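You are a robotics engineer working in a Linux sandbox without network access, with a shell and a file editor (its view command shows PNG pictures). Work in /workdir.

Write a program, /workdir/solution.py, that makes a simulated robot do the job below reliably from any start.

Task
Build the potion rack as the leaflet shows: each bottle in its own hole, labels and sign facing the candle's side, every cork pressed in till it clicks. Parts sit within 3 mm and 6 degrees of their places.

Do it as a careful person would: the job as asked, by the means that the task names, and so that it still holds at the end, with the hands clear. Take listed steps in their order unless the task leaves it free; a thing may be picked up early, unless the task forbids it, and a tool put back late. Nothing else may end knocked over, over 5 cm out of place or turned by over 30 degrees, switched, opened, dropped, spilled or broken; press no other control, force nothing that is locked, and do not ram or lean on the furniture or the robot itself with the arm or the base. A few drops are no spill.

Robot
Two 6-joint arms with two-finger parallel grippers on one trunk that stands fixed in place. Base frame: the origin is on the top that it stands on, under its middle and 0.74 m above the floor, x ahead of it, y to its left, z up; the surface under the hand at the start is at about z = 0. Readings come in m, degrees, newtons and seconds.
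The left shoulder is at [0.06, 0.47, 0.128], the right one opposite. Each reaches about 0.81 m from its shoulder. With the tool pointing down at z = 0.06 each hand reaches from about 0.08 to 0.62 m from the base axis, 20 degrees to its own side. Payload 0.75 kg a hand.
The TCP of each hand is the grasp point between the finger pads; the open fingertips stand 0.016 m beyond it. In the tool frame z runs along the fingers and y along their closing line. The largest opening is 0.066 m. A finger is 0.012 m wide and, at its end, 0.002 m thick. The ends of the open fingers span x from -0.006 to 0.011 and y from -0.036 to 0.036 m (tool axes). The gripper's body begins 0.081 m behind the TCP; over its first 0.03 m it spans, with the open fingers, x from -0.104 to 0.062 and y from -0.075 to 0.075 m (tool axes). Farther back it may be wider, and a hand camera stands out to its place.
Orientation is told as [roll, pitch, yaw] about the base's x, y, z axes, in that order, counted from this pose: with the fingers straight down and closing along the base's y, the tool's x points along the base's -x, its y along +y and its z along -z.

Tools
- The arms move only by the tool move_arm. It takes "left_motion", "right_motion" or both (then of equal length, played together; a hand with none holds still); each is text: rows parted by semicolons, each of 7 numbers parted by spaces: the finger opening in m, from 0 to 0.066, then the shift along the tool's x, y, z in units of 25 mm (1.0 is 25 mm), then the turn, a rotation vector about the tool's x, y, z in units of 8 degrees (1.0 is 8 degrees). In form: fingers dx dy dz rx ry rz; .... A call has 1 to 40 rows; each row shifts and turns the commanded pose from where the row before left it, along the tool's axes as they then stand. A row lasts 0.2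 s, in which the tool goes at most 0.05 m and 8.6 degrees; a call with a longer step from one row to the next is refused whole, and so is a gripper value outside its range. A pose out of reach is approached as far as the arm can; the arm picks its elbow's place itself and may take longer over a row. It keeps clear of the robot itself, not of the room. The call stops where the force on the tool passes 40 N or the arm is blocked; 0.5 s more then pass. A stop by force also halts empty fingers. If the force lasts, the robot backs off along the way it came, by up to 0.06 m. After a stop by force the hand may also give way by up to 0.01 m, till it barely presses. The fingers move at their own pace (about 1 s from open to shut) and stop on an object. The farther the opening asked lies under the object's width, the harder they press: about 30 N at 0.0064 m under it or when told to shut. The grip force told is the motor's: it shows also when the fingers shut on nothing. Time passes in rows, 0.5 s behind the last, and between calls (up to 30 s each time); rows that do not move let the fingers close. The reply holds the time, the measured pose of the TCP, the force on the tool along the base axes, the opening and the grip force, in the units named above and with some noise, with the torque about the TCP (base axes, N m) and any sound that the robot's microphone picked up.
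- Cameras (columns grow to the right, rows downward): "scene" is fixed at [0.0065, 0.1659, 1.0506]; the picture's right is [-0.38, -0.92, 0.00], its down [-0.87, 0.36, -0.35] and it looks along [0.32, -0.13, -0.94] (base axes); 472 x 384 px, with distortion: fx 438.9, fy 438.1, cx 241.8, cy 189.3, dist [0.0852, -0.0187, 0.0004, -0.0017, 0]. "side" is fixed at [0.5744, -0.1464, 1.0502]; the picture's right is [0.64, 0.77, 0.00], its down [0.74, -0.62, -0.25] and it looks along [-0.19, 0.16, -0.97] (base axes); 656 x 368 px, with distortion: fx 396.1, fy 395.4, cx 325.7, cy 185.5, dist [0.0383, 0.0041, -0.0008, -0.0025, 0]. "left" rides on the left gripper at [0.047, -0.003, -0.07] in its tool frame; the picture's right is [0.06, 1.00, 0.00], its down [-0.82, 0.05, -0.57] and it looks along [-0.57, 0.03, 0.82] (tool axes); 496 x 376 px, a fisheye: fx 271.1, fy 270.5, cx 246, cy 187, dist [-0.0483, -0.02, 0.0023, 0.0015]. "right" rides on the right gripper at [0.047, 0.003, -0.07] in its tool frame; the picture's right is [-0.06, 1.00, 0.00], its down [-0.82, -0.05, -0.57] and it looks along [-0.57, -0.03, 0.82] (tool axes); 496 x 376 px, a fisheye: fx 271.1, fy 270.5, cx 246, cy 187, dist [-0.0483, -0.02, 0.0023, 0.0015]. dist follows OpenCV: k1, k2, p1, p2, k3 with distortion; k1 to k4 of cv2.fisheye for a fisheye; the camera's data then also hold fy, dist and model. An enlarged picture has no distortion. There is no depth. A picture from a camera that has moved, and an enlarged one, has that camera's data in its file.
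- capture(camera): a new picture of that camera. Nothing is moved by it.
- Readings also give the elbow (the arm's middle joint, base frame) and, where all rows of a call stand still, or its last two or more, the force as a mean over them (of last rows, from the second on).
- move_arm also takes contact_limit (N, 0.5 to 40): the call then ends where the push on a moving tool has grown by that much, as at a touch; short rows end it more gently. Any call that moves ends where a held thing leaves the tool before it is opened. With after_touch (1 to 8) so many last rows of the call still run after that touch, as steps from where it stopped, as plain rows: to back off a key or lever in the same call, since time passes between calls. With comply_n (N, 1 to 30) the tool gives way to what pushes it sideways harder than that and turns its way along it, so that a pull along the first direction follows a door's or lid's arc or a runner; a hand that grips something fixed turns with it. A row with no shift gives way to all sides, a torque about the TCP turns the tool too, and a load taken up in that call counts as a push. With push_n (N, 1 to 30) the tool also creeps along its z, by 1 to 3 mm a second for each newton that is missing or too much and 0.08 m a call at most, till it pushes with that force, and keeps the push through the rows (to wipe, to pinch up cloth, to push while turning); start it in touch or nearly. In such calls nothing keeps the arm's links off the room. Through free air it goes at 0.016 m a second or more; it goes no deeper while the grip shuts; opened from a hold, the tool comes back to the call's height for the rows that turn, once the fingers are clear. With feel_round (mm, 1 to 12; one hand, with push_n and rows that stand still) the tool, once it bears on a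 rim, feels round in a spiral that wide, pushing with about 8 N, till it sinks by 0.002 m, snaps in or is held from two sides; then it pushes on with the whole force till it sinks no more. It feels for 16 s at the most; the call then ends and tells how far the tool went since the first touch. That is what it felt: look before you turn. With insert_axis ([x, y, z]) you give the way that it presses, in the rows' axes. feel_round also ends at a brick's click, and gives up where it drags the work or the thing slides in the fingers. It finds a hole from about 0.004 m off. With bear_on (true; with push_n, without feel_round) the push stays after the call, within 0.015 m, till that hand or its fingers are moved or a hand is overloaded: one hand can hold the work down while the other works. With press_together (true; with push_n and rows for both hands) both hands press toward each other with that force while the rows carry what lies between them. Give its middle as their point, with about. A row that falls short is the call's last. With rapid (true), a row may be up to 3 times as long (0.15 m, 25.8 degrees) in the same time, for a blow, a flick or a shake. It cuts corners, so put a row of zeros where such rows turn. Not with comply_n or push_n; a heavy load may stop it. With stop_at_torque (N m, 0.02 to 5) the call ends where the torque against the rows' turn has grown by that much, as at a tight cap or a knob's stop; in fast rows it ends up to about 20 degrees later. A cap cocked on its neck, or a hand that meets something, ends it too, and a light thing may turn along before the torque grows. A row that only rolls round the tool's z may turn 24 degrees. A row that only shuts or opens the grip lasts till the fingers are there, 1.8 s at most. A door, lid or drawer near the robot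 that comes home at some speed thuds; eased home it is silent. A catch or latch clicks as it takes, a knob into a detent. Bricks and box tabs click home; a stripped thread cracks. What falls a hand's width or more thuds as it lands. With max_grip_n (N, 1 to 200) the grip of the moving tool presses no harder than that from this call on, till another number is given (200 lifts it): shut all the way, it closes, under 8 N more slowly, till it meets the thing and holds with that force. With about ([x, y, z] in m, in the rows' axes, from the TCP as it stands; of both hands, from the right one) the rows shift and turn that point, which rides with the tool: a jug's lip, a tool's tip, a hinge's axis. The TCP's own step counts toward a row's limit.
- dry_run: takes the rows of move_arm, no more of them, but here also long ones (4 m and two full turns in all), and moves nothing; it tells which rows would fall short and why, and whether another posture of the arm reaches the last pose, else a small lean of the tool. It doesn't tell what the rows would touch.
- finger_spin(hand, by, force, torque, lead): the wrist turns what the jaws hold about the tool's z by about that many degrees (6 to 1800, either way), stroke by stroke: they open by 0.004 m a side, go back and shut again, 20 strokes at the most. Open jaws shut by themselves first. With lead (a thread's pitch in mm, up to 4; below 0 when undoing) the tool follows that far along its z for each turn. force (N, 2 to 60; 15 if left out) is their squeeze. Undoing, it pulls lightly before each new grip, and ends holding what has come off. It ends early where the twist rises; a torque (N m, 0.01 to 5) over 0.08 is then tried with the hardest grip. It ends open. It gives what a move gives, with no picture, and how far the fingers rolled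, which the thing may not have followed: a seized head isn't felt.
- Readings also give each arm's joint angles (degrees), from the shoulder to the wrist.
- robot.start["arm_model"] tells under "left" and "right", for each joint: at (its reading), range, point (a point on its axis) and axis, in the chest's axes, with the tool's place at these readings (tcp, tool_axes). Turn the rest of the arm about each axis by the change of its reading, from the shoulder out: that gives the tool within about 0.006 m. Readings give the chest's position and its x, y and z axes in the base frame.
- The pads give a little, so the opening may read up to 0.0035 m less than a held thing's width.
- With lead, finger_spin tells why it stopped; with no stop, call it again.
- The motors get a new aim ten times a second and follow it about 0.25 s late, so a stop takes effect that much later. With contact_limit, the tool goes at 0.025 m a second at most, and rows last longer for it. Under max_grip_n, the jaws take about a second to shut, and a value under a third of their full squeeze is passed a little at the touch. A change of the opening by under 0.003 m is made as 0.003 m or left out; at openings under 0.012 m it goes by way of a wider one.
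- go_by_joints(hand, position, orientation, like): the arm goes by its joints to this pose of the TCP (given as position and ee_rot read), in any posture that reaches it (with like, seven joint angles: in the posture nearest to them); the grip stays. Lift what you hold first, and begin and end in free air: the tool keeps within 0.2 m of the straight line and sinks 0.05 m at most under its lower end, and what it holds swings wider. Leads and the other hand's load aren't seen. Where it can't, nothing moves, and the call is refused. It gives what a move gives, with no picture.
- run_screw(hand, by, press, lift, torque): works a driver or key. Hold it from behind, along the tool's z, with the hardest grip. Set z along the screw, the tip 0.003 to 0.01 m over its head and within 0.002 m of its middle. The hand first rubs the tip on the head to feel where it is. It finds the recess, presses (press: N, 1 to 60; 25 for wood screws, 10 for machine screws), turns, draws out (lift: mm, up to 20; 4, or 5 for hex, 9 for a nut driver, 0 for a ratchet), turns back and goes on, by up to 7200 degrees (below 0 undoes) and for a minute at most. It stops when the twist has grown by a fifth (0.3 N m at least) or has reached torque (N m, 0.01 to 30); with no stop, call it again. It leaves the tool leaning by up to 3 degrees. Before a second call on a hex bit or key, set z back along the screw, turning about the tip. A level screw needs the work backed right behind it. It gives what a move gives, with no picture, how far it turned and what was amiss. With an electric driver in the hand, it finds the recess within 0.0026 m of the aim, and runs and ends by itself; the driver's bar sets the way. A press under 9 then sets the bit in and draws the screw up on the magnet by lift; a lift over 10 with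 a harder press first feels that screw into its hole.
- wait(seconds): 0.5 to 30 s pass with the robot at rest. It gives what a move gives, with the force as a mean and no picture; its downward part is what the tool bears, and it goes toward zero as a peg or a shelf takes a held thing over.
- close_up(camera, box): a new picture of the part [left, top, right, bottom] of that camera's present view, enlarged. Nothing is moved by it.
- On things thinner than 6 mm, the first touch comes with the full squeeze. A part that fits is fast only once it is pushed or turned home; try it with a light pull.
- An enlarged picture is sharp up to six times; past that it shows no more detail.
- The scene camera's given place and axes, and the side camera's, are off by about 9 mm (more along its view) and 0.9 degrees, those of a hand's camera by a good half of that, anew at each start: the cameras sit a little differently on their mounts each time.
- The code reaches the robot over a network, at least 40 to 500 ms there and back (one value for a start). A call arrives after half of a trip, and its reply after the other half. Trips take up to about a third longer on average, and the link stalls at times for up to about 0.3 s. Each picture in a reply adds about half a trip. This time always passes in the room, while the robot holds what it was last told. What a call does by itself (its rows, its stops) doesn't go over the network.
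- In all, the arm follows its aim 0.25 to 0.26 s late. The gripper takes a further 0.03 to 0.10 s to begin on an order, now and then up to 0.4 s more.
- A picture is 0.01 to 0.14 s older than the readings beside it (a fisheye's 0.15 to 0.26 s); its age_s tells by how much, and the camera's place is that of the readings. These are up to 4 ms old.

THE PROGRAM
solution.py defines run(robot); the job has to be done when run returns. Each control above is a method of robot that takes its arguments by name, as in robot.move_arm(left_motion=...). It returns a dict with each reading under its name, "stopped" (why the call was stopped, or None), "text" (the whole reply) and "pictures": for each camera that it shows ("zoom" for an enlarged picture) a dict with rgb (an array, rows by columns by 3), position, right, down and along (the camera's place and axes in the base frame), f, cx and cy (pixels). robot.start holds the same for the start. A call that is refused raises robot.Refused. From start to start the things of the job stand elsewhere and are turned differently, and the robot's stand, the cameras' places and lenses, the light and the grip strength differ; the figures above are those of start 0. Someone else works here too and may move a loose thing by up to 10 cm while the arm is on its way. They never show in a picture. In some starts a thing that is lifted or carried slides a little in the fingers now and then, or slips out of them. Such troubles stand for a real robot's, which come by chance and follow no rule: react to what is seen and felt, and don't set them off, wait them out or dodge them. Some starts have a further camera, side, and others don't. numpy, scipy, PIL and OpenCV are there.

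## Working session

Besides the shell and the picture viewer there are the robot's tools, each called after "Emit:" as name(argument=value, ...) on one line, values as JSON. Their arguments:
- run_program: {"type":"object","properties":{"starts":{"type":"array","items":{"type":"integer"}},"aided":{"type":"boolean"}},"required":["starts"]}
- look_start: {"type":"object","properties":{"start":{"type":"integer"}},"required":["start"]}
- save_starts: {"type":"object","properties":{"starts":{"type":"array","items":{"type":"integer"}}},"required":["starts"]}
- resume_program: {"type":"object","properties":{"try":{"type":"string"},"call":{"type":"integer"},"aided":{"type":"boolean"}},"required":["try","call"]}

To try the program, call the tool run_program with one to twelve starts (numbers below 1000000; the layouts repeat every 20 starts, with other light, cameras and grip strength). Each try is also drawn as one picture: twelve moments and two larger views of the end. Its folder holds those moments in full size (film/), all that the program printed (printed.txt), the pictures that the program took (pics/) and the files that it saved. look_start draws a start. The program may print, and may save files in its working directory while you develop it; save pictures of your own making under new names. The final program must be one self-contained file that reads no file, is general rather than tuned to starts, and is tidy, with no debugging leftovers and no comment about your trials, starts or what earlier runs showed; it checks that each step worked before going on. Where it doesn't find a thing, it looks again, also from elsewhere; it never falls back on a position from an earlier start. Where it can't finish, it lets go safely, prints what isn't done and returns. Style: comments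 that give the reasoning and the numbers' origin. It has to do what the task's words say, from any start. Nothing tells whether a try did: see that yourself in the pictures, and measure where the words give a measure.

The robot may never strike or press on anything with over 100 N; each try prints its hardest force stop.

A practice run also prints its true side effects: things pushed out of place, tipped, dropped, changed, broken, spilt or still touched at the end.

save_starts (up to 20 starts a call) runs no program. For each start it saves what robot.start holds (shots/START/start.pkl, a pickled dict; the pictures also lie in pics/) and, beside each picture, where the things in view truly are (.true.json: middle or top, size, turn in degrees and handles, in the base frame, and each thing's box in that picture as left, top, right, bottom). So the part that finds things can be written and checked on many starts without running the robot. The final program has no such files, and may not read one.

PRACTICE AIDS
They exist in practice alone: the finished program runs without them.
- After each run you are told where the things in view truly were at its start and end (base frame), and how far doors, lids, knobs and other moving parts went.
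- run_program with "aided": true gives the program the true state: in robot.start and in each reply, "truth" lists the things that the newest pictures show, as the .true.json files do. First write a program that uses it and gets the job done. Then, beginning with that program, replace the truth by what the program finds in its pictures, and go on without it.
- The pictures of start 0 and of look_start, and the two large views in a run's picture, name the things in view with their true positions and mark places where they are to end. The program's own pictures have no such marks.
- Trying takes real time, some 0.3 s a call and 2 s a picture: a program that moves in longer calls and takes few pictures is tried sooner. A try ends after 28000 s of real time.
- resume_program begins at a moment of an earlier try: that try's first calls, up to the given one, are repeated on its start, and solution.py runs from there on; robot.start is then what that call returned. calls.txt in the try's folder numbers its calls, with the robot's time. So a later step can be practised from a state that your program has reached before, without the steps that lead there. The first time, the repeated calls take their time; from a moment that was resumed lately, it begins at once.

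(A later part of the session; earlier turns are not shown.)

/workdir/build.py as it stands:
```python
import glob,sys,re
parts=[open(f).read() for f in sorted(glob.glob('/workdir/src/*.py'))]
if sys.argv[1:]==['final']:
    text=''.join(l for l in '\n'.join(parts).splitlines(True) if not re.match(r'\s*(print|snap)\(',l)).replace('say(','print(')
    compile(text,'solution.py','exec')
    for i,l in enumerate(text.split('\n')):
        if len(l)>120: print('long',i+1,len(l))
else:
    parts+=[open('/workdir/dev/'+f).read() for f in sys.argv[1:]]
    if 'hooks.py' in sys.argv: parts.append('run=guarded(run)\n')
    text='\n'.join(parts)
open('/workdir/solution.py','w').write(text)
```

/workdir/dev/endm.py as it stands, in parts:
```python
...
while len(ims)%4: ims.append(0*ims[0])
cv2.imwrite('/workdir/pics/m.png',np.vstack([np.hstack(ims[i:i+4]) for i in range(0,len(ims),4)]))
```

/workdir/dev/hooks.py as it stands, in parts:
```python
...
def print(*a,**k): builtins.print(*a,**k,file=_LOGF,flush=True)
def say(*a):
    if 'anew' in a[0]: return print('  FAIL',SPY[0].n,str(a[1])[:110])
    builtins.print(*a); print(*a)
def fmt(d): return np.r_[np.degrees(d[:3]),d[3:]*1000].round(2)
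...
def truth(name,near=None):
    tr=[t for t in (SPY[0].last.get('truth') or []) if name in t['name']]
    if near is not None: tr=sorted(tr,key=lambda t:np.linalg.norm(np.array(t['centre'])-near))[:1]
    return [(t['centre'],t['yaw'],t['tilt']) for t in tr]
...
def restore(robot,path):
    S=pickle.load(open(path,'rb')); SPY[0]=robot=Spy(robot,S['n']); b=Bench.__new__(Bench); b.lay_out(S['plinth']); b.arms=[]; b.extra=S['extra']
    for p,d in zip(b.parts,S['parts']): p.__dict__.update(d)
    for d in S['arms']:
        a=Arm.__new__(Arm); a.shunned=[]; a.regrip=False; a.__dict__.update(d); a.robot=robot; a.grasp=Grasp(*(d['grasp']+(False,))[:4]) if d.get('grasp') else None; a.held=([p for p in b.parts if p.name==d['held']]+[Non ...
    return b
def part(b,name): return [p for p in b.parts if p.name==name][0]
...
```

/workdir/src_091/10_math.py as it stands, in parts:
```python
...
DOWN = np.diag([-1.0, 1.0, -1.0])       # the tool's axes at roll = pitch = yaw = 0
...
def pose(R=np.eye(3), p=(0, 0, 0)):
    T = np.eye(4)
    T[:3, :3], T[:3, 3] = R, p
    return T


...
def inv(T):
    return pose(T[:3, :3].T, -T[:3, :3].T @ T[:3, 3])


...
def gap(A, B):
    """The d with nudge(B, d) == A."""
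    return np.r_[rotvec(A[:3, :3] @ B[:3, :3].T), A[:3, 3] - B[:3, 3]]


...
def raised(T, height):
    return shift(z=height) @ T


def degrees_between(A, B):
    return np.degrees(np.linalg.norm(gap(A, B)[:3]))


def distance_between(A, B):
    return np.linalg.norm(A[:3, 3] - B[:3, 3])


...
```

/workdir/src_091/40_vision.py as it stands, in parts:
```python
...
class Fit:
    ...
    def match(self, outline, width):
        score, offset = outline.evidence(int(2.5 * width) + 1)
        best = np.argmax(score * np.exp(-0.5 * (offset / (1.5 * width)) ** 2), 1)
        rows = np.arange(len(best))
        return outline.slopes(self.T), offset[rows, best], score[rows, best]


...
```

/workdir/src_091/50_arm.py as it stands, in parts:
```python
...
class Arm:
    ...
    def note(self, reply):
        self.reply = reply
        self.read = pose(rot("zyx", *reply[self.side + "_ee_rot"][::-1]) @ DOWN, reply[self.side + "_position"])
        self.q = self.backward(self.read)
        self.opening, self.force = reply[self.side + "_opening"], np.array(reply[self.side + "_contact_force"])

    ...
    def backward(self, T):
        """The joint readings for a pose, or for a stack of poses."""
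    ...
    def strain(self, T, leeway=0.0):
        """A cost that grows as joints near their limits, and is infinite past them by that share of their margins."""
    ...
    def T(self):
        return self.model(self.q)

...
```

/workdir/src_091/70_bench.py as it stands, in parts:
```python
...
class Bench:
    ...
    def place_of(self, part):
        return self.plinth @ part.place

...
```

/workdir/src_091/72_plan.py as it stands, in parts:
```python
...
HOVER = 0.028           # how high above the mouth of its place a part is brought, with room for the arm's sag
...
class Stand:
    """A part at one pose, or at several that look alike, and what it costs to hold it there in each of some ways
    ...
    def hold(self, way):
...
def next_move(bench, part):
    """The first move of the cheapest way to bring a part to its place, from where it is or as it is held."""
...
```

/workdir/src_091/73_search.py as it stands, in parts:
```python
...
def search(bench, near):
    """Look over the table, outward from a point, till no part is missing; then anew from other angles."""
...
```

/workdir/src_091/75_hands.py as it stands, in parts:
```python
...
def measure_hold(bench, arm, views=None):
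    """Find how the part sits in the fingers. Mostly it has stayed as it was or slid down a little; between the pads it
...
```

Emit:
run_program(starts=[214,216], aided=true)

```text
start 214: the program ran to its end; ended at 1540 s after 1113 calls; force stops 0; side effects: none; picture: runs/094_start214/film.png
truly, at the start (base frame, m): rack end middle [0.46, 0.275, 0.069], turned -90.0 degrees; rack end middle [0.46, -0.305, 0.069], turned -90.0 degrees; holed shelf middle [0.237, -0.015, 0.018], turned -90.0 degrees; potion bottle middle [0.361, 0.304, 0.041], turned -26.0 degrees; potion bottle middle [0.42, -0.118, 0.041], turned 35.0 degrees; potion bottle middle [0.369, 0.143, 0.041], turned 178.0 degrees; potion bottle middle [0.147, -0.211, 0.015], turned 29.0 degrees; potions sign middle [0.47, -0.015, 0.027], turned -90.0 degrees; resin candle middle [0.394, -0.325, 0.038], turned 177.0 degrees; cork stopper middle [0.576, 0.248, 0.01], turned -143.0 degrees; cork stopper middle [0.182, -0.25, 0.01], turned -53.0 degrees; cork stopper middle [0.215, 0.128, 0.018], turned -8.0 degrees; cork stopper middle [0.134, -0.34, 0.01], turned 38.0 degrees; potion rack plinth middle [0.335, -0.015, 0.015], turned -90.0 degrees; potion project board middle [0.355, -0.015, 0.008], turned -90.0 degrees; purple t-shirt middle [0.333, 0.479, 0.032], its own corners (two of the hem, then the upper outer ends) [[0.254, 0.475, 0.001], [0.326, 0.483, 0.001], [0.382, 0.381, 0.001], [0.278, 0.556, 0.001]], the middle of its top edge [0.417, 0.457, 0.005], 20% lying open
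truly, at the end (base frame, m): rack end middle [0.347, 0.082, 0.074], turned -90.0 degrees; rack end middle [0.347, -0.112, 0.074], turned -90.0 degrees; holed shelf middle [0.347, -0.016, 0.041], turned -90.0 degrees; potion bottle middle [0.347, 0.053, 0.054], turned -90.0 degrees; potion bottle middle [0.347, 0.007, 0.054], turned -90.0 degrees; potion bottle middle [0.347, -0.039, 0.054], turned -90.0 degrees; potion bottle middle [0.347, -0.085, 0.054], turned -90.0 degrees; potions sign middle [0.347, -0.016, 0.132], turned -90.0 degrees; resin candle middle [0.306, -0.077, 0.042], turned 161.0 degrees; cork stopper middle [0.347, 0.053, 0.089], turned 164.0 degrees; cork stopper middle [0.347, -0.039, 0.089], turned -177.0 degrees; cork stopper middle [0.347, 0.007, 0.089], turned 47.0 degrees; cork stopper middle [0.347, -0.085, 0.089], turned -97.0 degrees; purple t-shirt middle [0.333, 0.479, 0.032], its own corners (two of the hem, then the upper outer ends) [[0.254, 0.475, 0.001], [0.326, 0.483, 0.001], [0.382, 0.381, 0.001], [0.278, 0.556, 0.001]], the middle of its top edge [0.417, 0.457, 0.005], 20% lying open; cotton napkin middle [0.354, -0.488, 0.023], its own corners [[0.36, -0.498, 0.001], [0.314, -0.584, 0.001], [0.379, -0.514, 0.001], [0.401, -0.366, 0.001]], 21% lying open; potion rack plinth middle [0.335, -0.015, 0.015], turned -90.0 degrees
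VERDICT ok 1113 114

start 216: the program ran to its end; ended at 1852 s after 1034 calls; force stops 0; side effects: none; picture: runs/094_start216/film.png
truly, at the start (base frame, m): rack end middle [0.46, 0.275, 0.069], turned -90.0 degrees; rack end middle [0.46, -0.305, 0.069], turned -90.0 degrees; holed shelf middle [0.237, -0.015, 0.018], turned -90.0 degrees; potion bottle middle [0.283, 0.253, 0.041], turned 16.0 degrees; potion bottle middle [0.418, -0.256, 0.041], turned -20.0 degrees; potion bottle middle [0.541, 0.271, 0.033], turned 88.0 degrees; potion bottle middle [0.246, -0.391, 0.033], turned -10.0 degrees; potions sign middle [0.47, -0.015, 0.027], turned -90.0 degrees; resin candle middle [0.285, -0.205, 0.038], turned 3.0 degrees; cork stopper middle [0.351, 0.354, 0.01], turned -100.0 degrees; cork stopper middle [0.197, -0.332, 0.018], turned -117.0 degrees; cork stopper middle [0.452, 0.241, 0.018], turned 100.0 degrees; potion rack plinth middle [0.335, -0.015, 0.015], turned -90.0 degrees; potion project board middle [0.355, -0.015, 0.008], turned -90.0 degrees; purple t-shirt middle [0.333, 0.479, 0.032], its own corners (two of the hem, then the upper outer ends) [[0.254, 0.475, 0.001], [0.326, 0.483, 0.001], [0.382, 0.381, 0.001], [0.278, 0.556, 0.001]], the middle of its top edge [0.417, 0.457, 0.005], 20% lying open; potion leaflet middle [0.616, -0.015, 0.133], turned -90.0 degrees
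truly, at the end (base frame, m): rack end middle [0.347, 0.081, 0.074], turned -90.0 degrees; rack end middle [0.348, -0.113, 0.074], turned -90.0 degrees; holed shelf middle [0.347, -0.016, 0.041], turned -90.0 degrees; potion bottle middle [0.347, 0.053, 0.054], turned -90.0 degrees; potion bottle middle [0.347, 0.007, 0.054], turned -90.0 degrees; potion bottle middle [0.347, -0.039, 0.054], turned -90.0 degrees; potion bottle middle [0.348, -0.085, 0.054], turned -90.0 degrees; potions sign middle [0.347, -0.015, 0.132], turned -90.0 degrees; resin candle middle [0.306, -0.077, 0.042], turned -26.0 degrees; cork stopper middle [0.347, 0.053, 0.089], turned 104.0 degrees; cork stopper middle [0.347, -0.039, 0.089], turned 148.0 degrees; cork stopper middle [0.347, 0.007, 0.089], turned 133.0 degrees; cork stopper middle [0.348, -0.085, 0.089], turned 138.0 degrees; purple t-shirt middle [0.333, 0.479, 0.032], its own corners (two of the hem, then the upper outer ends) [[0.254, 0.475, 0.001], [0.326, 0.483, 0.001], [0.382, 0.381, 0.001], [0.278, 0.556, 0.001]], the middle of its top edge [0.417, 0.457, 0.005], 20% lying open; cotton napkin middle [0.354, -0.488, 0.023], its own corners [[0.36, -0.498, 0.001], [0.314, -0.585, 0.001], [0.379, -0.514, 0.001], [0.401, -0.366, 0.001]], 21% lying open; potion rack plinth middle [0.335, -0.016, 0.015], turned -90.0 degrees
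VERDICT ok 1034 114
```

```bash
cd /workdir && cat > dev/seq.py <<'E'
import sys,glob,cv2,numpy as np
d,a,b=sys.argv[1],int(sys.argv[2]),int(sys.argv[3]); W=int(sys.argv[4]) if len(sys.argv)>4 else 240
ims=[]
for f in sorted(glob.glob('/workdir/runs/%s/pics/*.png'%d),key=lambda p:int(p.split('/')[-1].split('_')[0])):
    n=int(f.split('/')[-1].split('_')[0])
    if a<=n<=b:
        im=cv2.imread(f); s=min(W/im.shape[1],W/im.shape[0]); im=cv2.resize(im,None,fx=s,fy=s,interpolation=cv2.INTER_AREA)
        c=np.zeros((W,W,3),'u1'); c[:im.shape[0],:im.shape[1]]=im[:W,:W]; cv2.putText(c,str(n),(5,20),0,.7,(0,255,255),2); ims.append(c)
k=1920//W
while len(ims)%k: ims.append(0*ims[0])
cv2.imwrite('/workdir/pics/m.png',np.vstack([np.hstack(ims[i:i+k]) for i in range(0,len(ims),k)])); print(len(ims))
E
python3 dev/seq.py 093_start216 480 800 192; grep -c close_up runs/093_start216/calls.txt; ls runs/093_start216/pics | grep -c png; grep close_up runs/093_start216/calls.txt | awk '{print $1}' > /tmp/a; ls runs/093_start216/pics | grep zoom.png | cut -d_ -f1 | sort -n > /tmp/b; paste /tmp/a /tmp/b | awk 'NR%15==0' | tr '\n' ';'
```

```text
50
209
213
48	062;93	117;143	175;200	238;258	299;332	376;413	461;519	570;623	677;734	791;865	925;998	1060;1050	1113;
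```

View /workdir/pics/m.png

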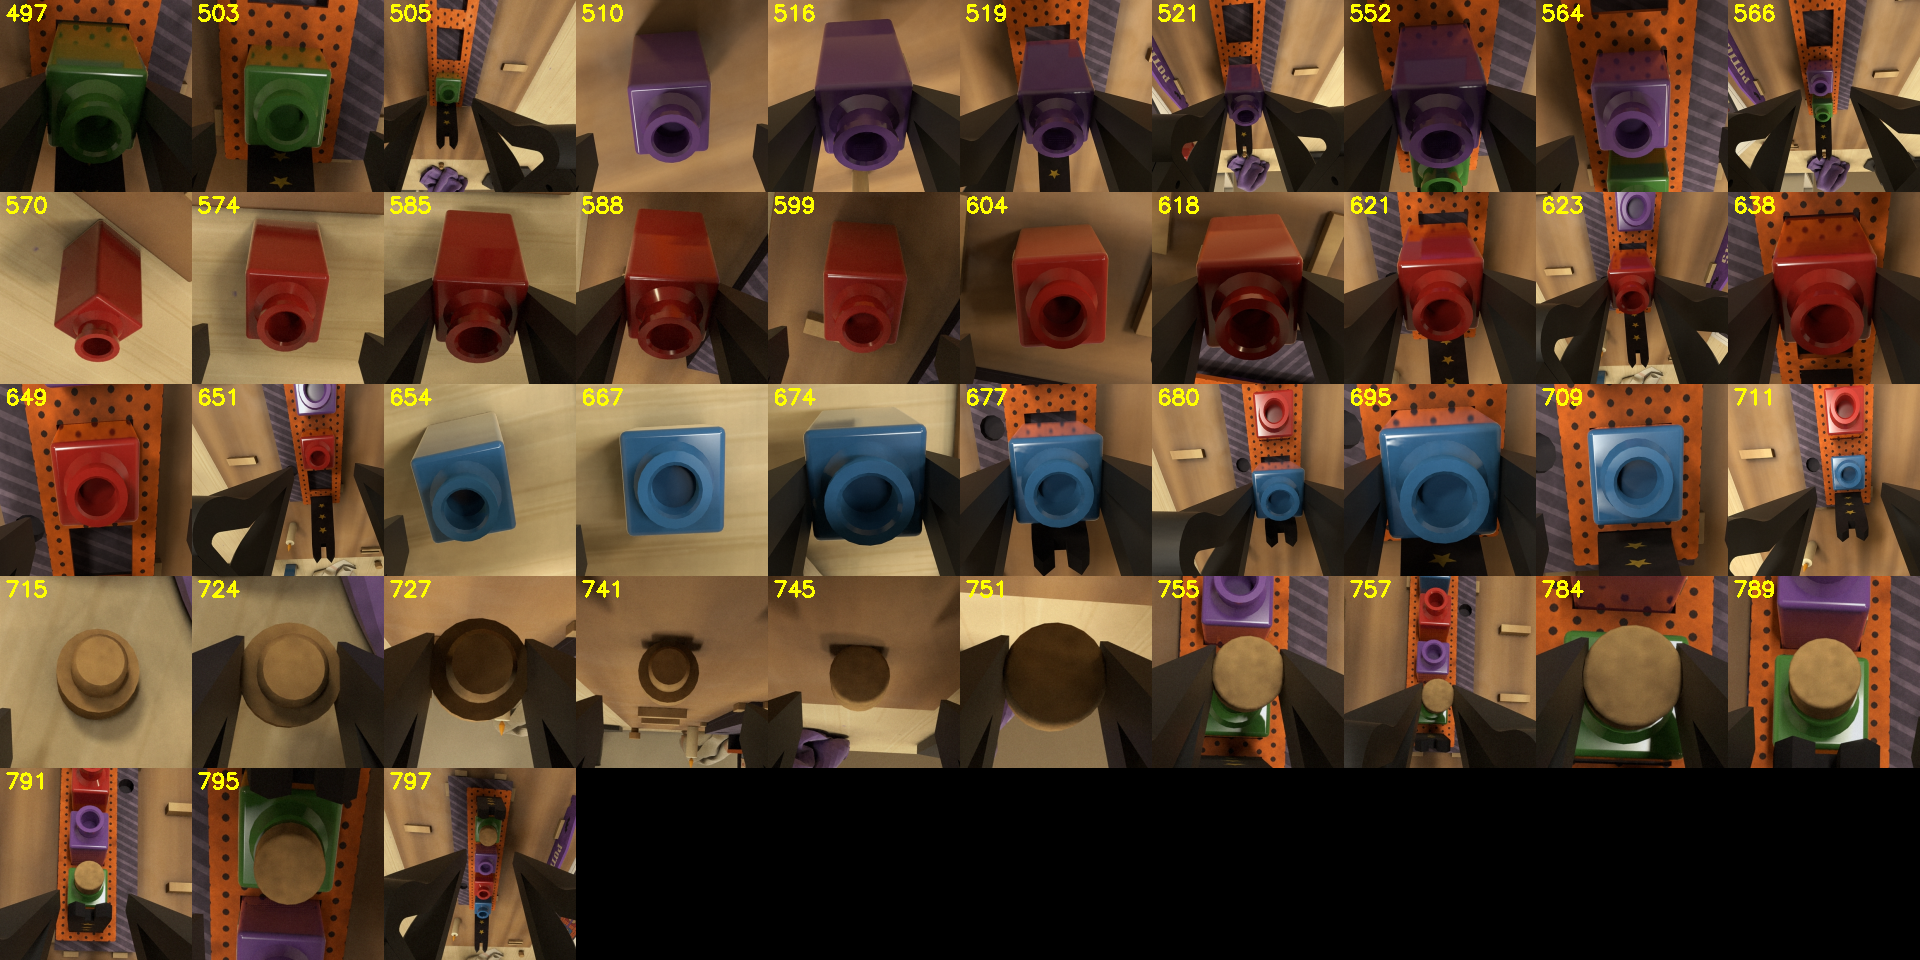

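```bash
cd /workdir && python3 dev/seq.py 093_start216 200 480 192; sed -n 195,330p runs/093_start216/calls.txt | awk '{printf "%s:%s:%s ", $1,$2,substr($4,1,1)}'
```

```text
60
195:464.1:c 196:468.7:m 197:470.1:w 198:470.5:c 199:472.1:w 200:472.5:c 201:474.1:w 202:474.4:c 203:476.0:w 204:476.4:c 205:478.5:m 206:479.6:m 207:480.7:m 208:481.8:m 209:482.9:m 210:484.2:m 211:485.5:m 212:486.8:m 213:488.1:m 214:489.4:w 215:489.8:c 216:491.4:w 217:491.8:c 218:493.4:m 219:495.2:m 220:498.5:m 221:499.9:w 222:500.2:c 223:501.8:w 224:502.2:c 225:503.9:w 226:504.2:c 227:509.0:m 228:514.7:m 229:516.1:w 230:516.4:c 231:518.0:m 232:520.9:m 233:522.0:m 234:523.1:m 235:524.2:m 236:525.3:m 237:526.4:m 238:527.8:m 239:528.9:m 240:530.0:m 241:531.8:m 242:533.9:m 243:535.3:w 244:535.6:c 245:540.2:m 246:541.6:w 247:542.0:c 248:543.5:w 249:543.9:c 250:549.0:m 251:550.4:w 252:550.8:c 253:552.4:w 254:552.8:c 255:554.3:w 256:554.7:c 257:556.3:w 258:556.7:c 259:558.8:m 260:559.9:m 261:561.0:m 262:562.2:m 263:563.5:m 264:564.9:m 265:566.2:w 266:566.6:c 267:568.2:w 268:568.5:c 269:570.9:m 270:572.0:m 271:573.1:m 272:574.2:m 273:575.9:m 274:579.2:m 275:580.6:w 276:581.0:c 277:582.5:w 278:583.0:c 279:584.7:w 280:585.0:c 281:590.2:m 282:596.3:m 283:597.6:w 284:598.0:c 285:599.6:w 286:599.9:c 287:601.8:m 288:603.3:m 289:604.4:m 290:605.5:m 291:606.6:m 292:607.9:m 293:609.1:m 294:610.2:m 295:611.3:m 296:612.4:m 297:614.2:m 298:616.3:m 299:617.7:w 300:618.0:c 301:619.6:w 302:620.0:c 303:627.5:m 304:629.4:m 305:630.7:m 306:632.0:m 307:633.2:m 308:634.5:m 309:636.4:m 310:637.7:w 311:638.1:c 312:639.7:w 313:640.1:c 314:642.4:m 315:643.8:w 316:644.2:c 317:645.8:w 318:646.1:c 319:648.0:m 320:649.7:m 321:650.8:m 322:651.9:m 323:653.0:m 324:654.2:m 325:655.3:m 326:656.4:m 327:658.3:m 328:660.4:m 329:661.8:w 330:662.1:c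 
```

View /workdir/pics/m.png

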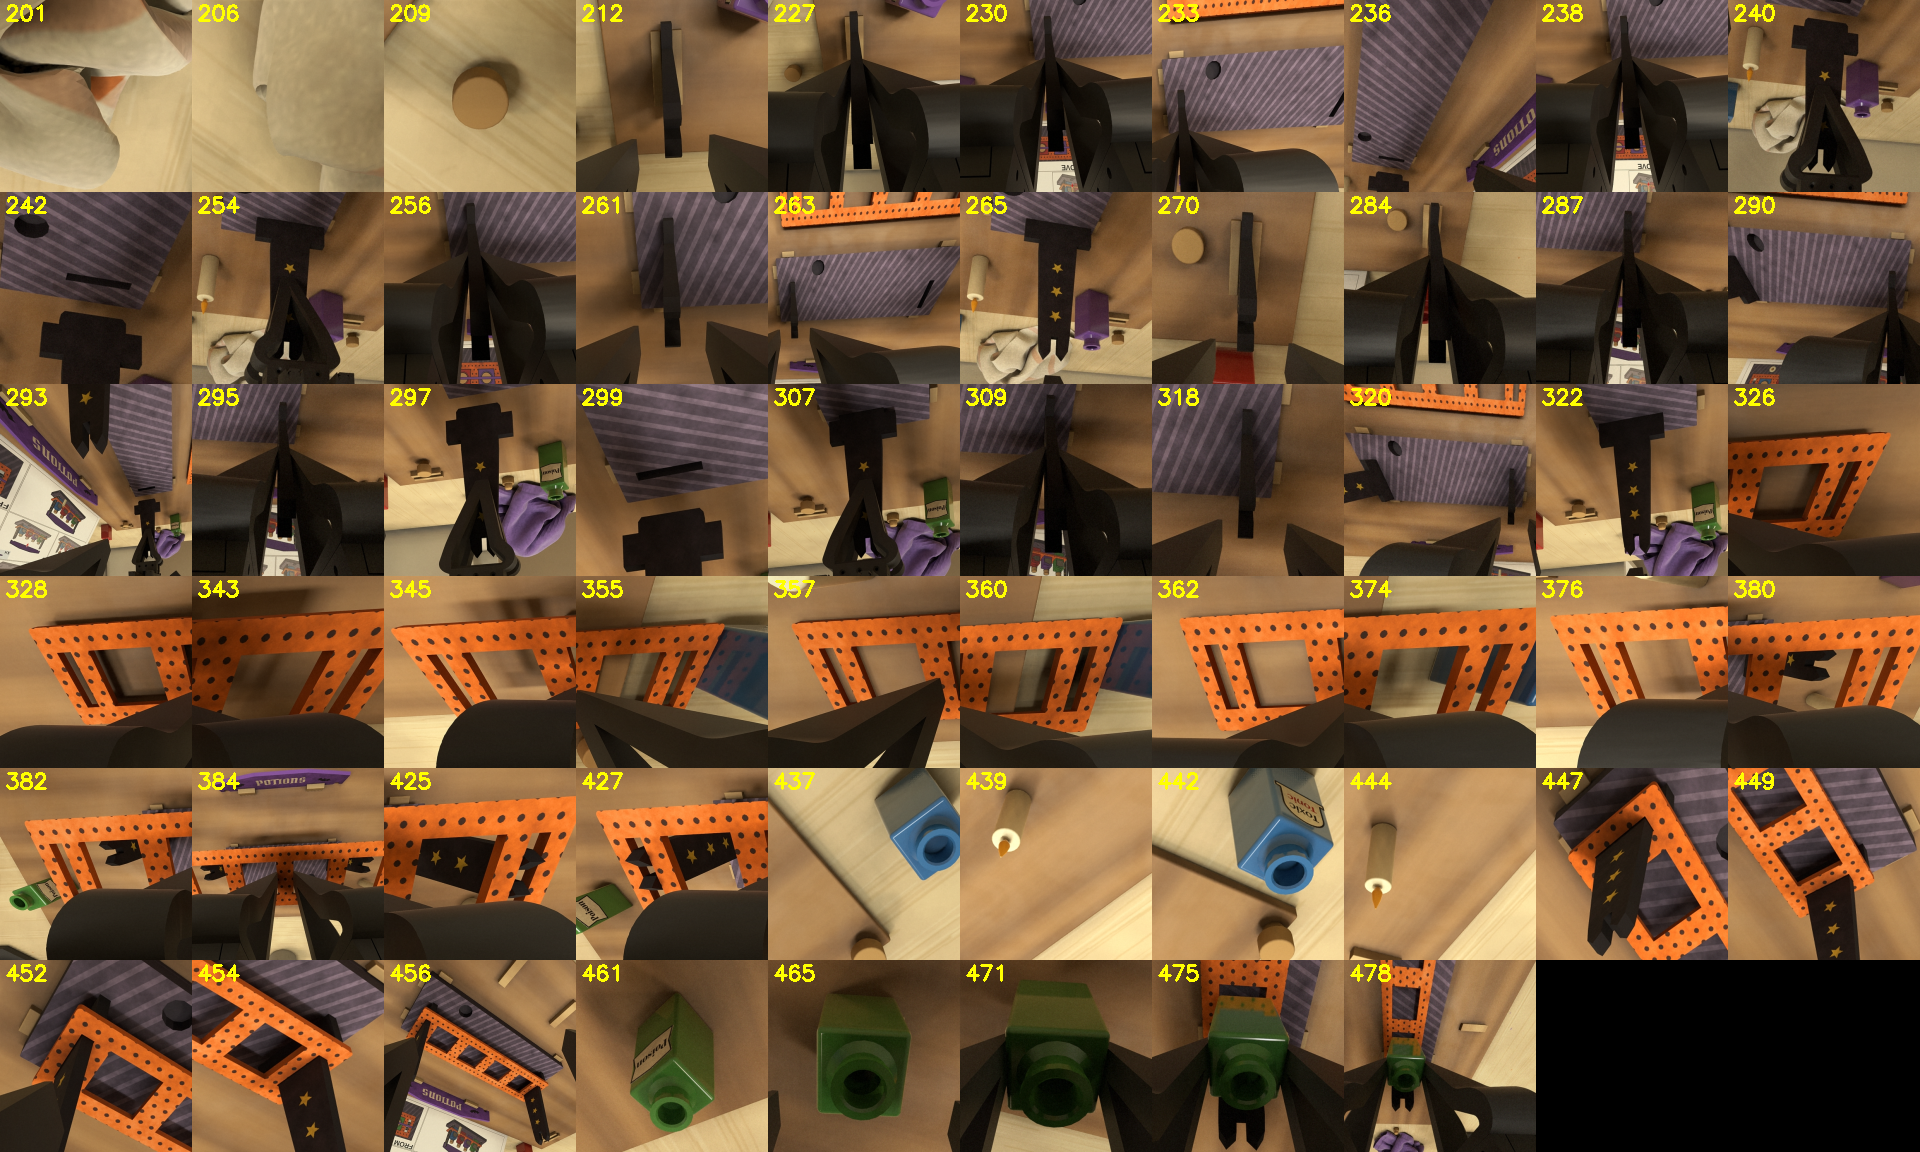

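```bash
cd /workdir/dev && cat > e21.py <<'E'
def run(robot):
    b=restore(robot,'/workdir/runs/094_start216/ck_left_end.pkl')
    for a in b.arms: a.note(robot.start if 'left_position' in robot.start else robot.wait(seconds=0.5)); a.witnessing=None
    p=part(b,'shelf'); a=b.arms[0]
    say('opening',a.opening,'tool',fmt(gap(a.T,pose(DOWN))))
    T0=raised(a.T,-0.035)
    g=min(p.kind.grasps,key=lambda g:degrees_between(p.T@g.T,T0)+distance_between(p.T@g.T,T0)*300)
    a.held,a.grasp,a.hold=p,g,inv(g.T); a.grip=0
    say('grasp',g.cost,fmt(gap(g.T,pose(DOWN))))
    say('score',measure_hold(b,a)); p.T=a.T@a.hold
    say('hold',fmt(gap(a.hold,inv(g.T))),truth('shelf'),p.middle)
    obstacles=b.obstacles(None,p); ways=[(a,g._replace(T=inv(a.hold)))]
    goal=Stand(p,b.place_of(p)@p.turns,ways,obstacles,p.kind.entry+HOVER,15)
    say('bounds',goal.bounds,goal.hold(0).cost,a.strain(goal.tools[0]),a.backward(goal.tools[0]),a.backward(raised(goal.tools[0,0],p.kind.entry+HOVER)))
    try: next_move(b,p)
    except Failure as e: say(e)
E
cd .. && python3 build.py hooks.py e21.py; grep -E "plan shelf|hold shelf" runs/094_start216/log.txt runs/090_*/log.txt | grep plan | cut -c1-150
```

```text
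runs/094_start216/log.txt:plan shelf 5.93 [('right', [180.0, 0.0], 0.2, 2.8, [349.0, -15.0, 39.0], 0)]
runs/094_start216/log.txt:plan shelf 5.76 [('right', [-180.0, 0.0], 0.0, 2.8, [349.0, -15.0, 39.0], 0)]
runs/090_start84/log.txt:plan shelf 3.47 [('right', [180.0, 0.0], 0.1, 0.3, [347.0, -68.0, 39.0], 0)]
runs/090_start84/log.txt:plan shelf 3.43 [('right', [-180.0, -0.0], 0.0, 0.4, [347.0, -68.0, 39.0], 0)]
runs/090_start85/log.txt:plan shelf 6.06 [('right', [-0.0, -10.0], 1.3, 1.7, [356.0, -13.0, 39.0], 0)]
runs/090_start85/log.txt:plan shelf 4.72 [('right', [-0.0, -10.0], 0.0, 1.7, [356.0, -13.0, 39.0], 0)]
runs/090_start86/log.txt:plan shelf 5.52 [('right', [180.0, 0.0], 0.2, 2.3, [346.0, -17.0, 39.0], 0)]
runs/090_start86/log.txt:plan shelf 5.3 [('right', [-180.0, 0.0], 0.0, 2.3, [346.0, -17.0, 39.0], 0)]
runs/090_start87/log.txt:plan shelf 5.81 [('right', [180.0, 0.0], 0.2, 2.6, [346.0, -14.0, 39.0], 0)]
runs/090_start87/log.txt:plan shelf 5.59 [('right', [180.0, 0.0], 0.0, 2.6, [346.0, -14.0, 39.0], 0)]
runs/090_start88/log.txt:plan shelf 5.74 [('right', [180.0, 0.0], 0.2, 2.5, [347.0, -15.0, 39.0], 0)]
runs/090_start88/log.txt:plan shelf 5.58 [('right', [-180.0, -0.0], 0.0, 2.6, [347.0, -15.0, 39.0], 0)]
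runs/090_start89/log.txt:plan shelf 3.92 [('right', [-0.0, 0.0], 0.8, 0.2, [303.0, -62.0, 39.0], 0)]
runs/090_start89/log.txt:plan shelf 3.16 [('right', [-0.0, 0.0], 0.0, 0.2, [303.0, -62.0, 39.0], 0)]
runs/090_start90/log.txt:plan shelf 3.52 [('right', [180.0, 0.0], 0.1, 0.4, [350.0, -65.0, 39.0], 0)]
runs/090_start90/log.txt:plan shelf 3.46 [('right', [-180.0, 1.0], 0.0, 0.5, [350.0, -65.0, 39.0], 0)]
runs/090_start91/log.txt:plan shelf 5.6 [('right', [180.0, 0.0], 0.2, 2.4, [349.0, -17.0, 39.0], 0)]
runs/090_start91/log.txt:plan shelf 5.4 [('right', [-180.0, 0.0], 0.0, 2.4, [349.0, -17.0, 39.0], 0)]
runs/090_start92/log.txt:plan shelf 3.98 [('right', [-0.0, 10.0], 0.5, 0.5, [300.0, -65.0, 39.0], 0)]
runs/090_start92/log.txt:plan shelf 3.54 [('right', [-0.0, 10.0], 0.0, 0.5, [300.0, -65.0, 39.0], 0)]
runs/090_start93/log.txt:plan shelf 5.79 [('right', [-0.0, -10.0], 1.4, 1.4, [353.0, -18.0, 39.0], 0)]
runs/090_start93/log.txt:plan shelf 4.36 [('right', [0.0, -10.0], 0.0, 1.4, [353.0, -18.0, 39.0], 0)]
runs/090_start94/log.txt:plan shelf 6.37 [('right', [-0.0, -10.0], 1.8, 1.6, [347.0, -10.0, 39.0], 0)]
runs/090_start94/log.txt:plan shelf 4.67 [('right', [-0.0, -10.0], 0.0, 1.7, [347.0, -10.0, 39.0], 0)]
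runs/090_start95/log.txt:plan shelf 5.89 [('right', [180.0, 0.0], 0.3, 2.6, [343.0, -12.0, 39.0], 0)]
```

Emit:
resume_program(try="093_start216", call=299, aided=true)

```text
start 216: the program ran to its end; ended at 622 s after 4 calls; force stops 0; side effects: po shelf is still touched; picture: runs/095_start216/film.png
truly, at the start (base frame, m): rack end middle [0.46, 0.275, 0.069], turned -90.0 degrees; rack end middle [0.46, -0.305, 0.069], turned -90.0 degrees; holed shelf middle [0.237, -0.015, 0.018], turned -90.0 degrees; potion bottle middle [0.283, 0.253, 0.041], turned 16.0 degrees; potion bottle middle [0.418, -0.256, 0.041], turned -20.0 degrees; potion bottle middle [0.541, 0.271, 0.033], turned 88.0 degrees; potion bottle middle [0.246, -0.391, 0.033], turned -10.0 degrees; potions sign middle [0.47, -0.015, 0.027], turned -90.0 degrees; resin candle middle [0.285, -0.205, 0.038], turned 3.0 degrees; cork stopper middle [0.351, 0.354, 0.01], turned -100.0 degrees; cork stopper middle [0.197, -0.332, 0.018], turned -117.0 degrees; cork stopper middle [0.452, 0.241, 0.018], turned 100.0 degrees; potion rack plinth middle [0.335, -0.015, 0.015], turned -90.0 degrees; potion project board middle [0.355, -0.015, 0.008], turned -90.0 degrees; purple t-shirt middle [0.333, 0.479, 0.032], its own corners (two of the hem, then the upper outer ends) [[0.254, 0.475, 0.001], [0.326, 0.483, 0.001], [0.382, 0.381, 0.001], [0.278, 0.556, 0.001]], the middle of its top edge [0.417, 0.457, 0.005], 20% lying open; potion leaflet middle [0.616, -0.015, 0.133], turned -90.0 degrees
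truly, at the end (base frame, m): rack end middle [0.347, 0.082, 0.074], turned -90.0 degrees; rack end middle [0.348, -0.112, 0.074], turned -90.0 degrees; holed shelf middle [0.236, -0.015, 0.049], turned -90.0 degrees; potion bottle middle [0.283, 0.253, 0.041], turned 16.0 degrees; potion bottle middle [0.418, -0.256, 0.041], turned -20.0 degrees; potion bottle middle [0.541, 0.271, 0.033], turned 88.0 degrees; potion bottle middle [0.246, -0.391, 0.033], turned -10.0 degrees; potions sign middle [0.47, -0.015, 0.027], turned -90.0 degrees; resin candle middle [0.285, -0.205, 0.038], turned 3.0 degrees; cork stopper middle [0.351, 0.354, 0.01], turned -100.0 degrees; cork stopper middle [0.197, -0.332, 0.018], turned -117.0 degrees; cork stopper middle [0.452, 0.241, 0.018], turned 100.0 degrees; potion rack plinth middle [0.335, -0.015, 0.015], turned -90.0 degrees; potion project board middle [0.355, -0.015, 0.008], turned -90.0 degrees; purple t-shirt middle [0.333, 0.479, 0.032], its own corners (two of the hem, then the upper outer ends) [[0.254, 0.475, 0.001], [0.326, 0.483, 0.001], [0.382, 0.381, 0.001], [0.278, 0.556, 0.001]], the middle of its top edge [0.417, 0.457, 0.005], 20% lying open; potion leaflet middle [0.616, -0.015, 0.133], turned -90.0 degrees
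opening 0.0137 tool [  0.44   0.81 179.97 236.48 -14.91  56.37]
grasp 0.0 [  0.    0.  180.   -2.5   0.   12. ]
score 0.8978631104441854
hold [-0.04  0.11  0.11 -0.66 -0.07  0.46] [([0.236, -0.015, 0.049], -90.0, 1)] [ 0.238 -0.014  0.048]
bounds [[2.843]] 2.842527540007167 [0.437] [[  57.686   36.873   48.486    0.111   78.414 -122.287]] [  57.686   36.571   24.076    0.111  102.521 -122.241]
```

```bash
cd /workdir && printf 'def run(robot):\n    print(robot.start["text"][:900])\n' > solution.py
```

```text
(no output)
```

Emit:
resume_program(try="093_start216", call=320)

```text
start 216: the program ran to its end; ended at 650 s after 0 calls; force stops 1, the hardest at 56 N; side effects: none; picture: runs/096_start216/film.png
truly, at the start (base frame, m): rack end middle [0.46, 0.275, 0.069], turned -90.0 degrees; rack end middle [0.46, -0.305, 0.069], turned -90.0 degrees; holed shelf middle [0.237, -0.015, 0.018], turned -90.0 degrees; potion bottle middle [0.283, 0.253, 0.041], turned 16.0 degrees; potion bottle middle [0.418, -0.256, 0.041], turned -20.0 degrees; potion bottle middle [0.541, 0.271, 0.033], turned 88.0 degrees; potion bottle middle [0.246, -0.391, 0.033], turned -10.0 degrees; potions sign middle [0.47, -0.015, 0.027], turned -90.0 degrees; resin candle middle [0.285, -0.205, 0.038], turned 3.0 degrees; cork stopper middle [0.351, 0.354, 0.01], turned -100.0 degrees; cork stopper middle [0.197, -0.332, 0.018], turned -117.0 degrees; cork stopper middle [0.452, 0.241, 0.018], turned 100.0 degrees; potion rack plinth middle [0.335, -0.015, 0.015], turned -90.0 degrees; potion project board middle [0.355, -0.015, 0.008], turned -90.0 degrees; purple t-shirt middle [0.333, 0.479, 0.032], its own corners (two of the hem, then the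 upper outer ends) [[0.254, 0.475, 0.001], [0.326, 0.483, 0.001], [0.382, 0.381, 0.001], [0.278, 0.556, 0.001]], the middle of its top edge [0.417, 0.457, 0.005], 20% lying open; potion leaflet middle [0.616, -0.015, 0.133], turned -90.0 degrees
truly, at the end (base frame, m): rack end middle [0.347, 0.083, 0.074], turned -90.0 degrees; rack end middle [0.348, -0.111, 0.074], turned -90.0 degrees; holed shelf middle [0.236, -0.272, 0.01], turned -90.0 degrees; potion bottle middle [0.283, 0.254, 0.041], turned 16.0 degrees; potion bottle middle [0.418, -0.255, 0.041], turned -20.0 degrees; potion bottle middle [0.541, 0.271, 0.033], turned 88.0 degrees; potion bottle middle [0.245, -0.396, 0.033], turned -3.0 degrees; potions sign middle [0.47, -0.014, 0.027], turned -90.0 degrees; resin candle middle [0.286, -0.203, 0.038], turned 3.0 degrees; cork stopper middle [0.351, 0.354, 0.01], turned -100.0 degrees; cork stopper middle [0.198, -0.33, 0.018], turned -117.0 degrees; cork stopper middle [0.453, 0.242, 0.018], turned 100.0 degrees; cork stopper middle [0.497, -0.382, 0.01], turned 94.0 degrees; purple t-shirt middle [0.333, 0.479, 0.032], its own corners (two of the hem, then the upper outer ends) [[0.254, 0.475, 0.001], [0.326, 0.483, 0.001], [0.382, 0.381, 0.001], [0.278, 0.556, 0.001]], the middle of its top edge [0.417, 0.457, 0.005], 20% lying open; cotton napkin middle [0.354, -0.488, 0.023], its own corners [[0.36, -0.498, 0.001], [0.314, -0.585, 0.001], [0.379, -0.514, 0.001], [0.401, -0.366, 0.001]], 21% lying open; potion rack plinth middle [0.336, -0.014, 0.015], turned -90.0 degrees
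clock: 649.7
left_position: [0.2731, 0.375, 0.2405]
left_ee_rot: [0.7, -0.3, 2.9]
left_contact_force: [1.1, -1.2, 0.9]
left_wrist_torque: [0.01, 0.06, 0.01]
left_opening: 0.0219
left_gripper_force: 0.1
left_joint angles: [24.7, -23.7, 0.0, 111.1, -0.7, 92.7, 27.5]
left_elbow: [-0.0001, 0.4969, 0.4271]
right_position: [0.235, -0.2661, 0.0272]
right_ee_rot: [0.5, 12.6, -179.3]
right_contact_force: [-0.3, 0.2, 3.8]
right_wrist_torque: [-0.17, 0.12, -0.12]
right_opening: 0.031
right_gripper_force: 0.0
right_joint angles: [57.3, -5.6, 0.0, 140.2, -16.9, 40.1, -111.0]
right_elbow: [0.0759, -0.4451, 0.4321]
right joints allow a turn about the tool's z of: [280.0, -60.0]
chest position: [-0.0, -0.0001, 0.128]
chest axes: [[1.0, 0.0, 0.0], [0.0, 1.0, 0.0], [0.0, 0.0, 1.0]]
stops so far: 1, the hardest at 56 N
```

Emit:
resume_program(try="093_start216", call=308)

```text
start 216: the program ran to its end; ended at 635 s after 0 calls; force stops 1, the hardest at 56 N; side effects: none; picture: runs/097_start216/film.png
truly, at the start (base frame, m): rack end middle [0.46, 0.275, 0.069], turned -90.0 degrees; rack end middle [0.46, -0.305, 0.069], turned -90.0 degrees; holed shelf middle [0.237, -0.015, 0.018], turned -90.0 degrees; potion bottle middle [0.283, 0.253, 0.041], turned 16.0 degrees; potion bottle middle [0.418, -0.256, 0.041], turned -20.0 degrees; potion bottle middle [0.541, 0.271, 0.033], turned 88.0 degrees; potion bottle middle [0.246, -0.391, 0.033], turned -10.0 degrees; potions sign middle [0.47, -0.015, 0.027], turned -90.0 degrees; resin candle middle [0.285, -0.205, 0.038], turned 3.0 degrees; cork stopper middle [0.351, 0.354, 0.01], turned -100.0 degrees; cork stopper middle [0.197, -0.332, 0.018], turned -117.0 degrees; cork stopper middle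 [0.452, 0.241, 0.018], turned 100.0 degrees; potion rack plinth middle [0.335, -0.015, 0.015], turned -90.0 degrees; potion project board middle [0.355, -0.015, 0.008], turned -90.0 degrees; purple t-shirt middle [0.333, 0.479, 0.032], its own corners (two of the hem, then the upper outer ends) [[0.254, 0.475, 0.001], [0.326, 0.483, 0.001], [0.382, 0.381, 0.001], [0.278, 0.556, 0.001]], the middle of its top edge [0.417, 0.457, 0.005], 20% lying open; potion leaflet middle [0.616, -0.015, 0.133], turned -90.0 degrees
truly, at the end (base frame, m): rack end middle [0.347, 0.083, 0.074], turned -90.0 degrees; rack end middle [0.348, -0.111, 0.074], turned -90.0 degrees; holed shelf middle [0.236, -0.269, 0.01], turned -90.0 degrees; potion bottle middle [0.283, 0.254, 0.041], turned 16.0 degrees; potion bottle middle [0.418, -0.255, 0.041], turned -20.0 degrees; potion bottle middle [0.541, 0.271, 0.033], turned 88.0 degrees; potion bottle middle [0.245, -0.395, 0.033], turned -6.0 degrees; potions sign middle [0.47, -0.014, 0.027], turned -90.0 degrees; resin candle middle [0.286, -0.203, 0.038], turned 3.0 degrees; cork stopper middle [0.351, 0.354, 0.01], turned -100.0 degrees; cork stopper middle [0.198, -0.33, 0.018], turned -117.0 degrees; cork stopper middle [0.453, 0.242, 0.018], turned 100.0 degrees; cork stopper middle [0.497, -0.382, 0.01], turned 94.0 degrees; purple t-shirt middle [0.333, 0.479, 0.032], its own corners (two of the hem, then the upper outer ends) [[0.254, 0.475, 0.001], [0.326, 0.483, 0.001], [0.382, 0.381, 0.001], [0.278, 0.556, 0.001]], the middle of its top edge [0.417, 0.457, 0.005], 20% lying open; cotton napkin middle [0.354, -0.488, 0.023], its own corners [[0.36, -0.498, 0.001], [0.314, -0.585, 0.001], [0.379, -0.514, 0.001], [0.401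, -0.366, 0.001]], 21% lying open; potion rack plinth middle [0.336, -0.014, 0.015], turned -90.0 degrees
clock: 634.5
left_position: [0.2735, 0.3748, 0.2413]
left_ee_rot: [0.7, -0.3, 2.9]
left_contact_force: [2.3, -1.9, 2.6]
left_mean force: [0.66, -0.43, 0.03]
left_wrist_torque: [0.09, 0.12, 0.0]
left_opening: 0.0219
left_gripper_force: 0.1
left_joint angles: [24.7, -23.6, 0.0, 110.9, -0.7, 92.8, 27.5]
left_elbow: [0.0008, 0.4971, 0.4272]
right_position: [0.2374, -0.2756, 0.0244]
right_ee_rot: [2.9, 1.6, 179.9]
right_contact_force: [-1.4, -1.4, -0.1]
right_mean force: [-4.29, -8.09, 19.14]
right_wrist_torque: [-0.04, 0.05, 0.01]
right_opening: 0.0445
right_gripper_force: 0.1
right_joint angles: [50.0, -2.0, 0.0, 135.4, -4.2, 47.8, -127.1]
right_elbow: [0.092, -0.4319, 0.43]
right joints allow a turn about the tool's z of: [300.0, -40.0]
chest position: [-0.0, -0.0001, 0.128]
chest axes: [[1.0, 0.0001, 0.0], [-0.0001, 1.0, 0.0], [0.0, 0.0, 1.0]]
stops so far: 1, the hardest at 56 N
stopped
```

```bash
cd /workdir && python3 - <<'E'
import glob,re,numpy as np,collections
D=collections.defaultdict(list)
for f in glob.glob('runs/09[04]_*/log.txt')+glob.glob('runs/08[12]_*/log.txt')+glob.glob('runs/070_*/log.txt'):
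    kind=None; txt=re.sub(r'\n?   \[\d+\] .*\n','',open(f).read())
    for l in txt.split('\n'):
        m=re.match(r'\s+pre (.*?) [\d.]+ [\d.]+ \d+ \[',l)
        if m: kind=re.search('cork|bottle|end|shelf|sign|candle',m.group(1)).group(0)
        m=re.search(r'at grasp \[(.*?)\]\[(.*?)\]',l)
        if m: D[kind].append(np.r_[np.array(m.group(1).split(),float)[3:],np.array(m.group(2).split(),float)[3:]])
for k,v in D.items():
    v=np.array(v); print(k,len(v),'z first',np.percentile(v[:,2],[0,5,25,50,75,95,100]).round(1),'xy',np.percentile(np.hypot(v[:,0],v[:,1]),[50,95,100]).round(1),'end',np.percentile(np.linalg.norm(v[:,3:],axis=1),[50,95,100]).round(1))
E
grep -n -E "at grasp|plan sign" runs/094_start214/log.txt | tail -5 | cut -c1-200; grep -E " pick/move| pick/steer|advance/pick" runs/094_start214/servo.txt | tail -22 | cut -c1-260 | head -14
```

```text
end 120 z first [-4.4 -2.3 -1.2 -0.5 -0.   1.   3.6] xy [1.  2.1 2.6] end [1.1 3.7 4.8]
shelf 44 z first [-3.6 -2.7 -1.5 -0.6  0.   0.8  1.2] xy [1.1 2.8 3.4] end [1.1 2.6 3.6]
bottle 420 z first [-7.  -2.8 -0.9  0.   0.8  1.7  7.2] xy [1.  2.7 6.1] end [1.  1.5 8.2]
cork 136 z first [-8.3 -2.9 -1.  -0.3  0.6  1.6  2.9] xy [1.2 3.2 4. ] end [1.  1.6 8.4]
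candle 12 z first [-1.4 -1.2 -0.7  0.7  1.   2.2  3.1] xy [1.4 3.8 3.8] end [0.9 1.3 1.4]
sign 5 z first [-4.4 -3.9 -2.  -1.1 -0.3  1.2  1.5] xy [1.8 3.9 4.2] end [1.4 3.2 3.6]
None 11 z first [-2.2 -2.1 -1.9 -1.8  0.2  0.8  1.2] xy [0.8 1.8 1.8] end [1.1 2.4 2.9]
366:   at grasp [ 0.23 -0.25 -0.01  1.09  0.9  -0.76][ 1.26 -0.59  0.01 -0.24 -0.3   0.98]
395:plan sign 6.65 [('right', [-90.0, 30.0], 1.6, 2.0, [347.0, -9.0, 113.0], 0)]
398:   at grasp [ 0.06  0.39 -0.17 -1.31 -0.18 -1.59][ 0.17  0.31 -0.21  0.59 -0.07 -1.17]
400:plan sign 5.02 [('right', [-90.0, 30.0], 0.0, 2.0, [347.0, -9.0, 113.0], 0)]
421:   at grasp [ 0.08 -0.23  0.03  2.45 -1.13  1.28][ 0.09 -0.21 -0.06 -0.04  1.1   0.05]
921 right pick/move/drive - 3 37.935 41.055 54.186 25.587 62.801 112.463 37.893 41.064 53.371 26.289 62.839 112.644 38.343 38.981 51.527 25.75 63.467 113.183 38.6 39.149 50.596 26.225 63.497 113.55 -7.4 -5.3 -1.2
922 right pick/move/drive - 7 38.343 38.981 51.527 25.75 63.467 113.183 38.6 39.149 50.596 26.225 63.497 113.55 40.324 33.23 49.186 26.359 59.315 113.595 40.504 33.465 47.924 26.522 59.441 113.878 -7.4 -6.1 1.0
923 right advance/pick/steer - 1 40.324 33.23 49.186 26.359 59.315 113.595 40.504 33.465 47.924 26.522 59.441 113.878 40.342 32.896 48.365 26.348 59.473 113.63 40.371 33.465 47.766 26.522 59.441 113.878 -8.5 -6.1 0.3
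924 right advance/pick/steer - 1 40.342 32.896 48.365 26.348 59.473 113.63 40.371 33.465 47.766 26.522 59.441 113.878 40.332 32.925 48.439 26.409 59.529 113.574 40.293 34.647 48.398 26.522 59.441 113.878 -1.5 -0.5 -0.2
925 right advance/pick/steer - 1 40.332 32.925 48.439 26.409 59.529 113.574 40.293 34.647 48.398 26.522 59.441 113.878 40.322 32.973 48.793 26.43 59.398 113.611 40.216 35.213 48.67 26.522 59.441 113.878 6.1 5.7 0.0
926 right advance/pick/steer - 1 40.322 32.973 48.793 26.43 59.398 113.611 40.216 35.213 48.67 26.522 59.441 113.878 40.28 32.866 48.561 26.312 59.846 113.943 40.15 35.526 48.82 26.522 59.441 113.878 0.2 -0.2 -2.2
927 right advance/pick/steer - 1 40.28 32.866 48.561 26.312 59.846 113.943 40.15 35.526 48.82 26.522 59.441 113.878 40.226 32.928 48.614 26.335 59.64 113.536 40.109 35.637 48.82 26.522 59.441 113.878 5.3 4.9 -0.1
928 right advance/pick/steer - 1 40.226 32.928 48.614 26.335 59.64 113.536 40.109 35.637 48.82 26.522 59.441 113.878 40.222 32.964 48.662 26.316 59.589 113.625 40.109 35.766 48.82 26.522 59.441 113.878 5.5 4.7 -1.2
929 right advance/pick/steer - 1 40.222 32.964 48.662 26.316 59.589 113.625 40.109 35.766 48.82 26.522 59.441 113.878 40.196 32.973 48.673 26.428 59.558 113.547 40.109 35.886 48.82 26.522 59.441 113.878 5.5 5.0 -1.2
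930 right advance/pick/steer - 1 40.196 32.973 48.673 26.428 59.558 113.547 40.109 35.886 48.82 26.522 59.441 113.878 40.197 32.994 48.693 26.382 59.467 113.571 40.109 36.005 48.884 26.522 59.441 113.878 6.5 5.6 -0.9
931 right advance/pick/fingers - 3 40.197 32.994 48.693 26.382 59.467 113.571 40.109 36.005 48.884 26.522 59.441 113.878 40.179 33.07 48.818 26.4 59.424 113.352 40.109 36.005 48.884 26.522 59.441 113.878 7.5 6.4 0.5
932 right pick/move/drive sign 6 40.179 33.07 48.818 26.4 59.424 113.352 40.109 36.005 48.884 26.522 59.441 113.878 40.142 34.328 45.201 25.204 64.423 116.102 40.102 37.598 44.701 25.085 64.541 116.325 0.4 0.6 -2.4
1015 right pick/move/drive - 3 25.466 85.371 114.23 -5.536 43.54 7.801 25.793 85.828 114.297 -6.131 43.955 8.632 25.834 83.635 115.173 -6.73 40.3 8.882 26.13 84.496 115.523 -6.906 40.757 9.291 0.7 -0.4 3.7
1016 right pick/move/drive - 6 25.834 83.635 115.173 -6.73 40.3 8.882 26.13 84.496 115.523 -6.906 40.757 9.291 25.074 77.745 115.928 -7.349 33.511 8.962 25.366 78.244 116.248 -7.702 33.809 9.939 0.0 0.3 2.6
```

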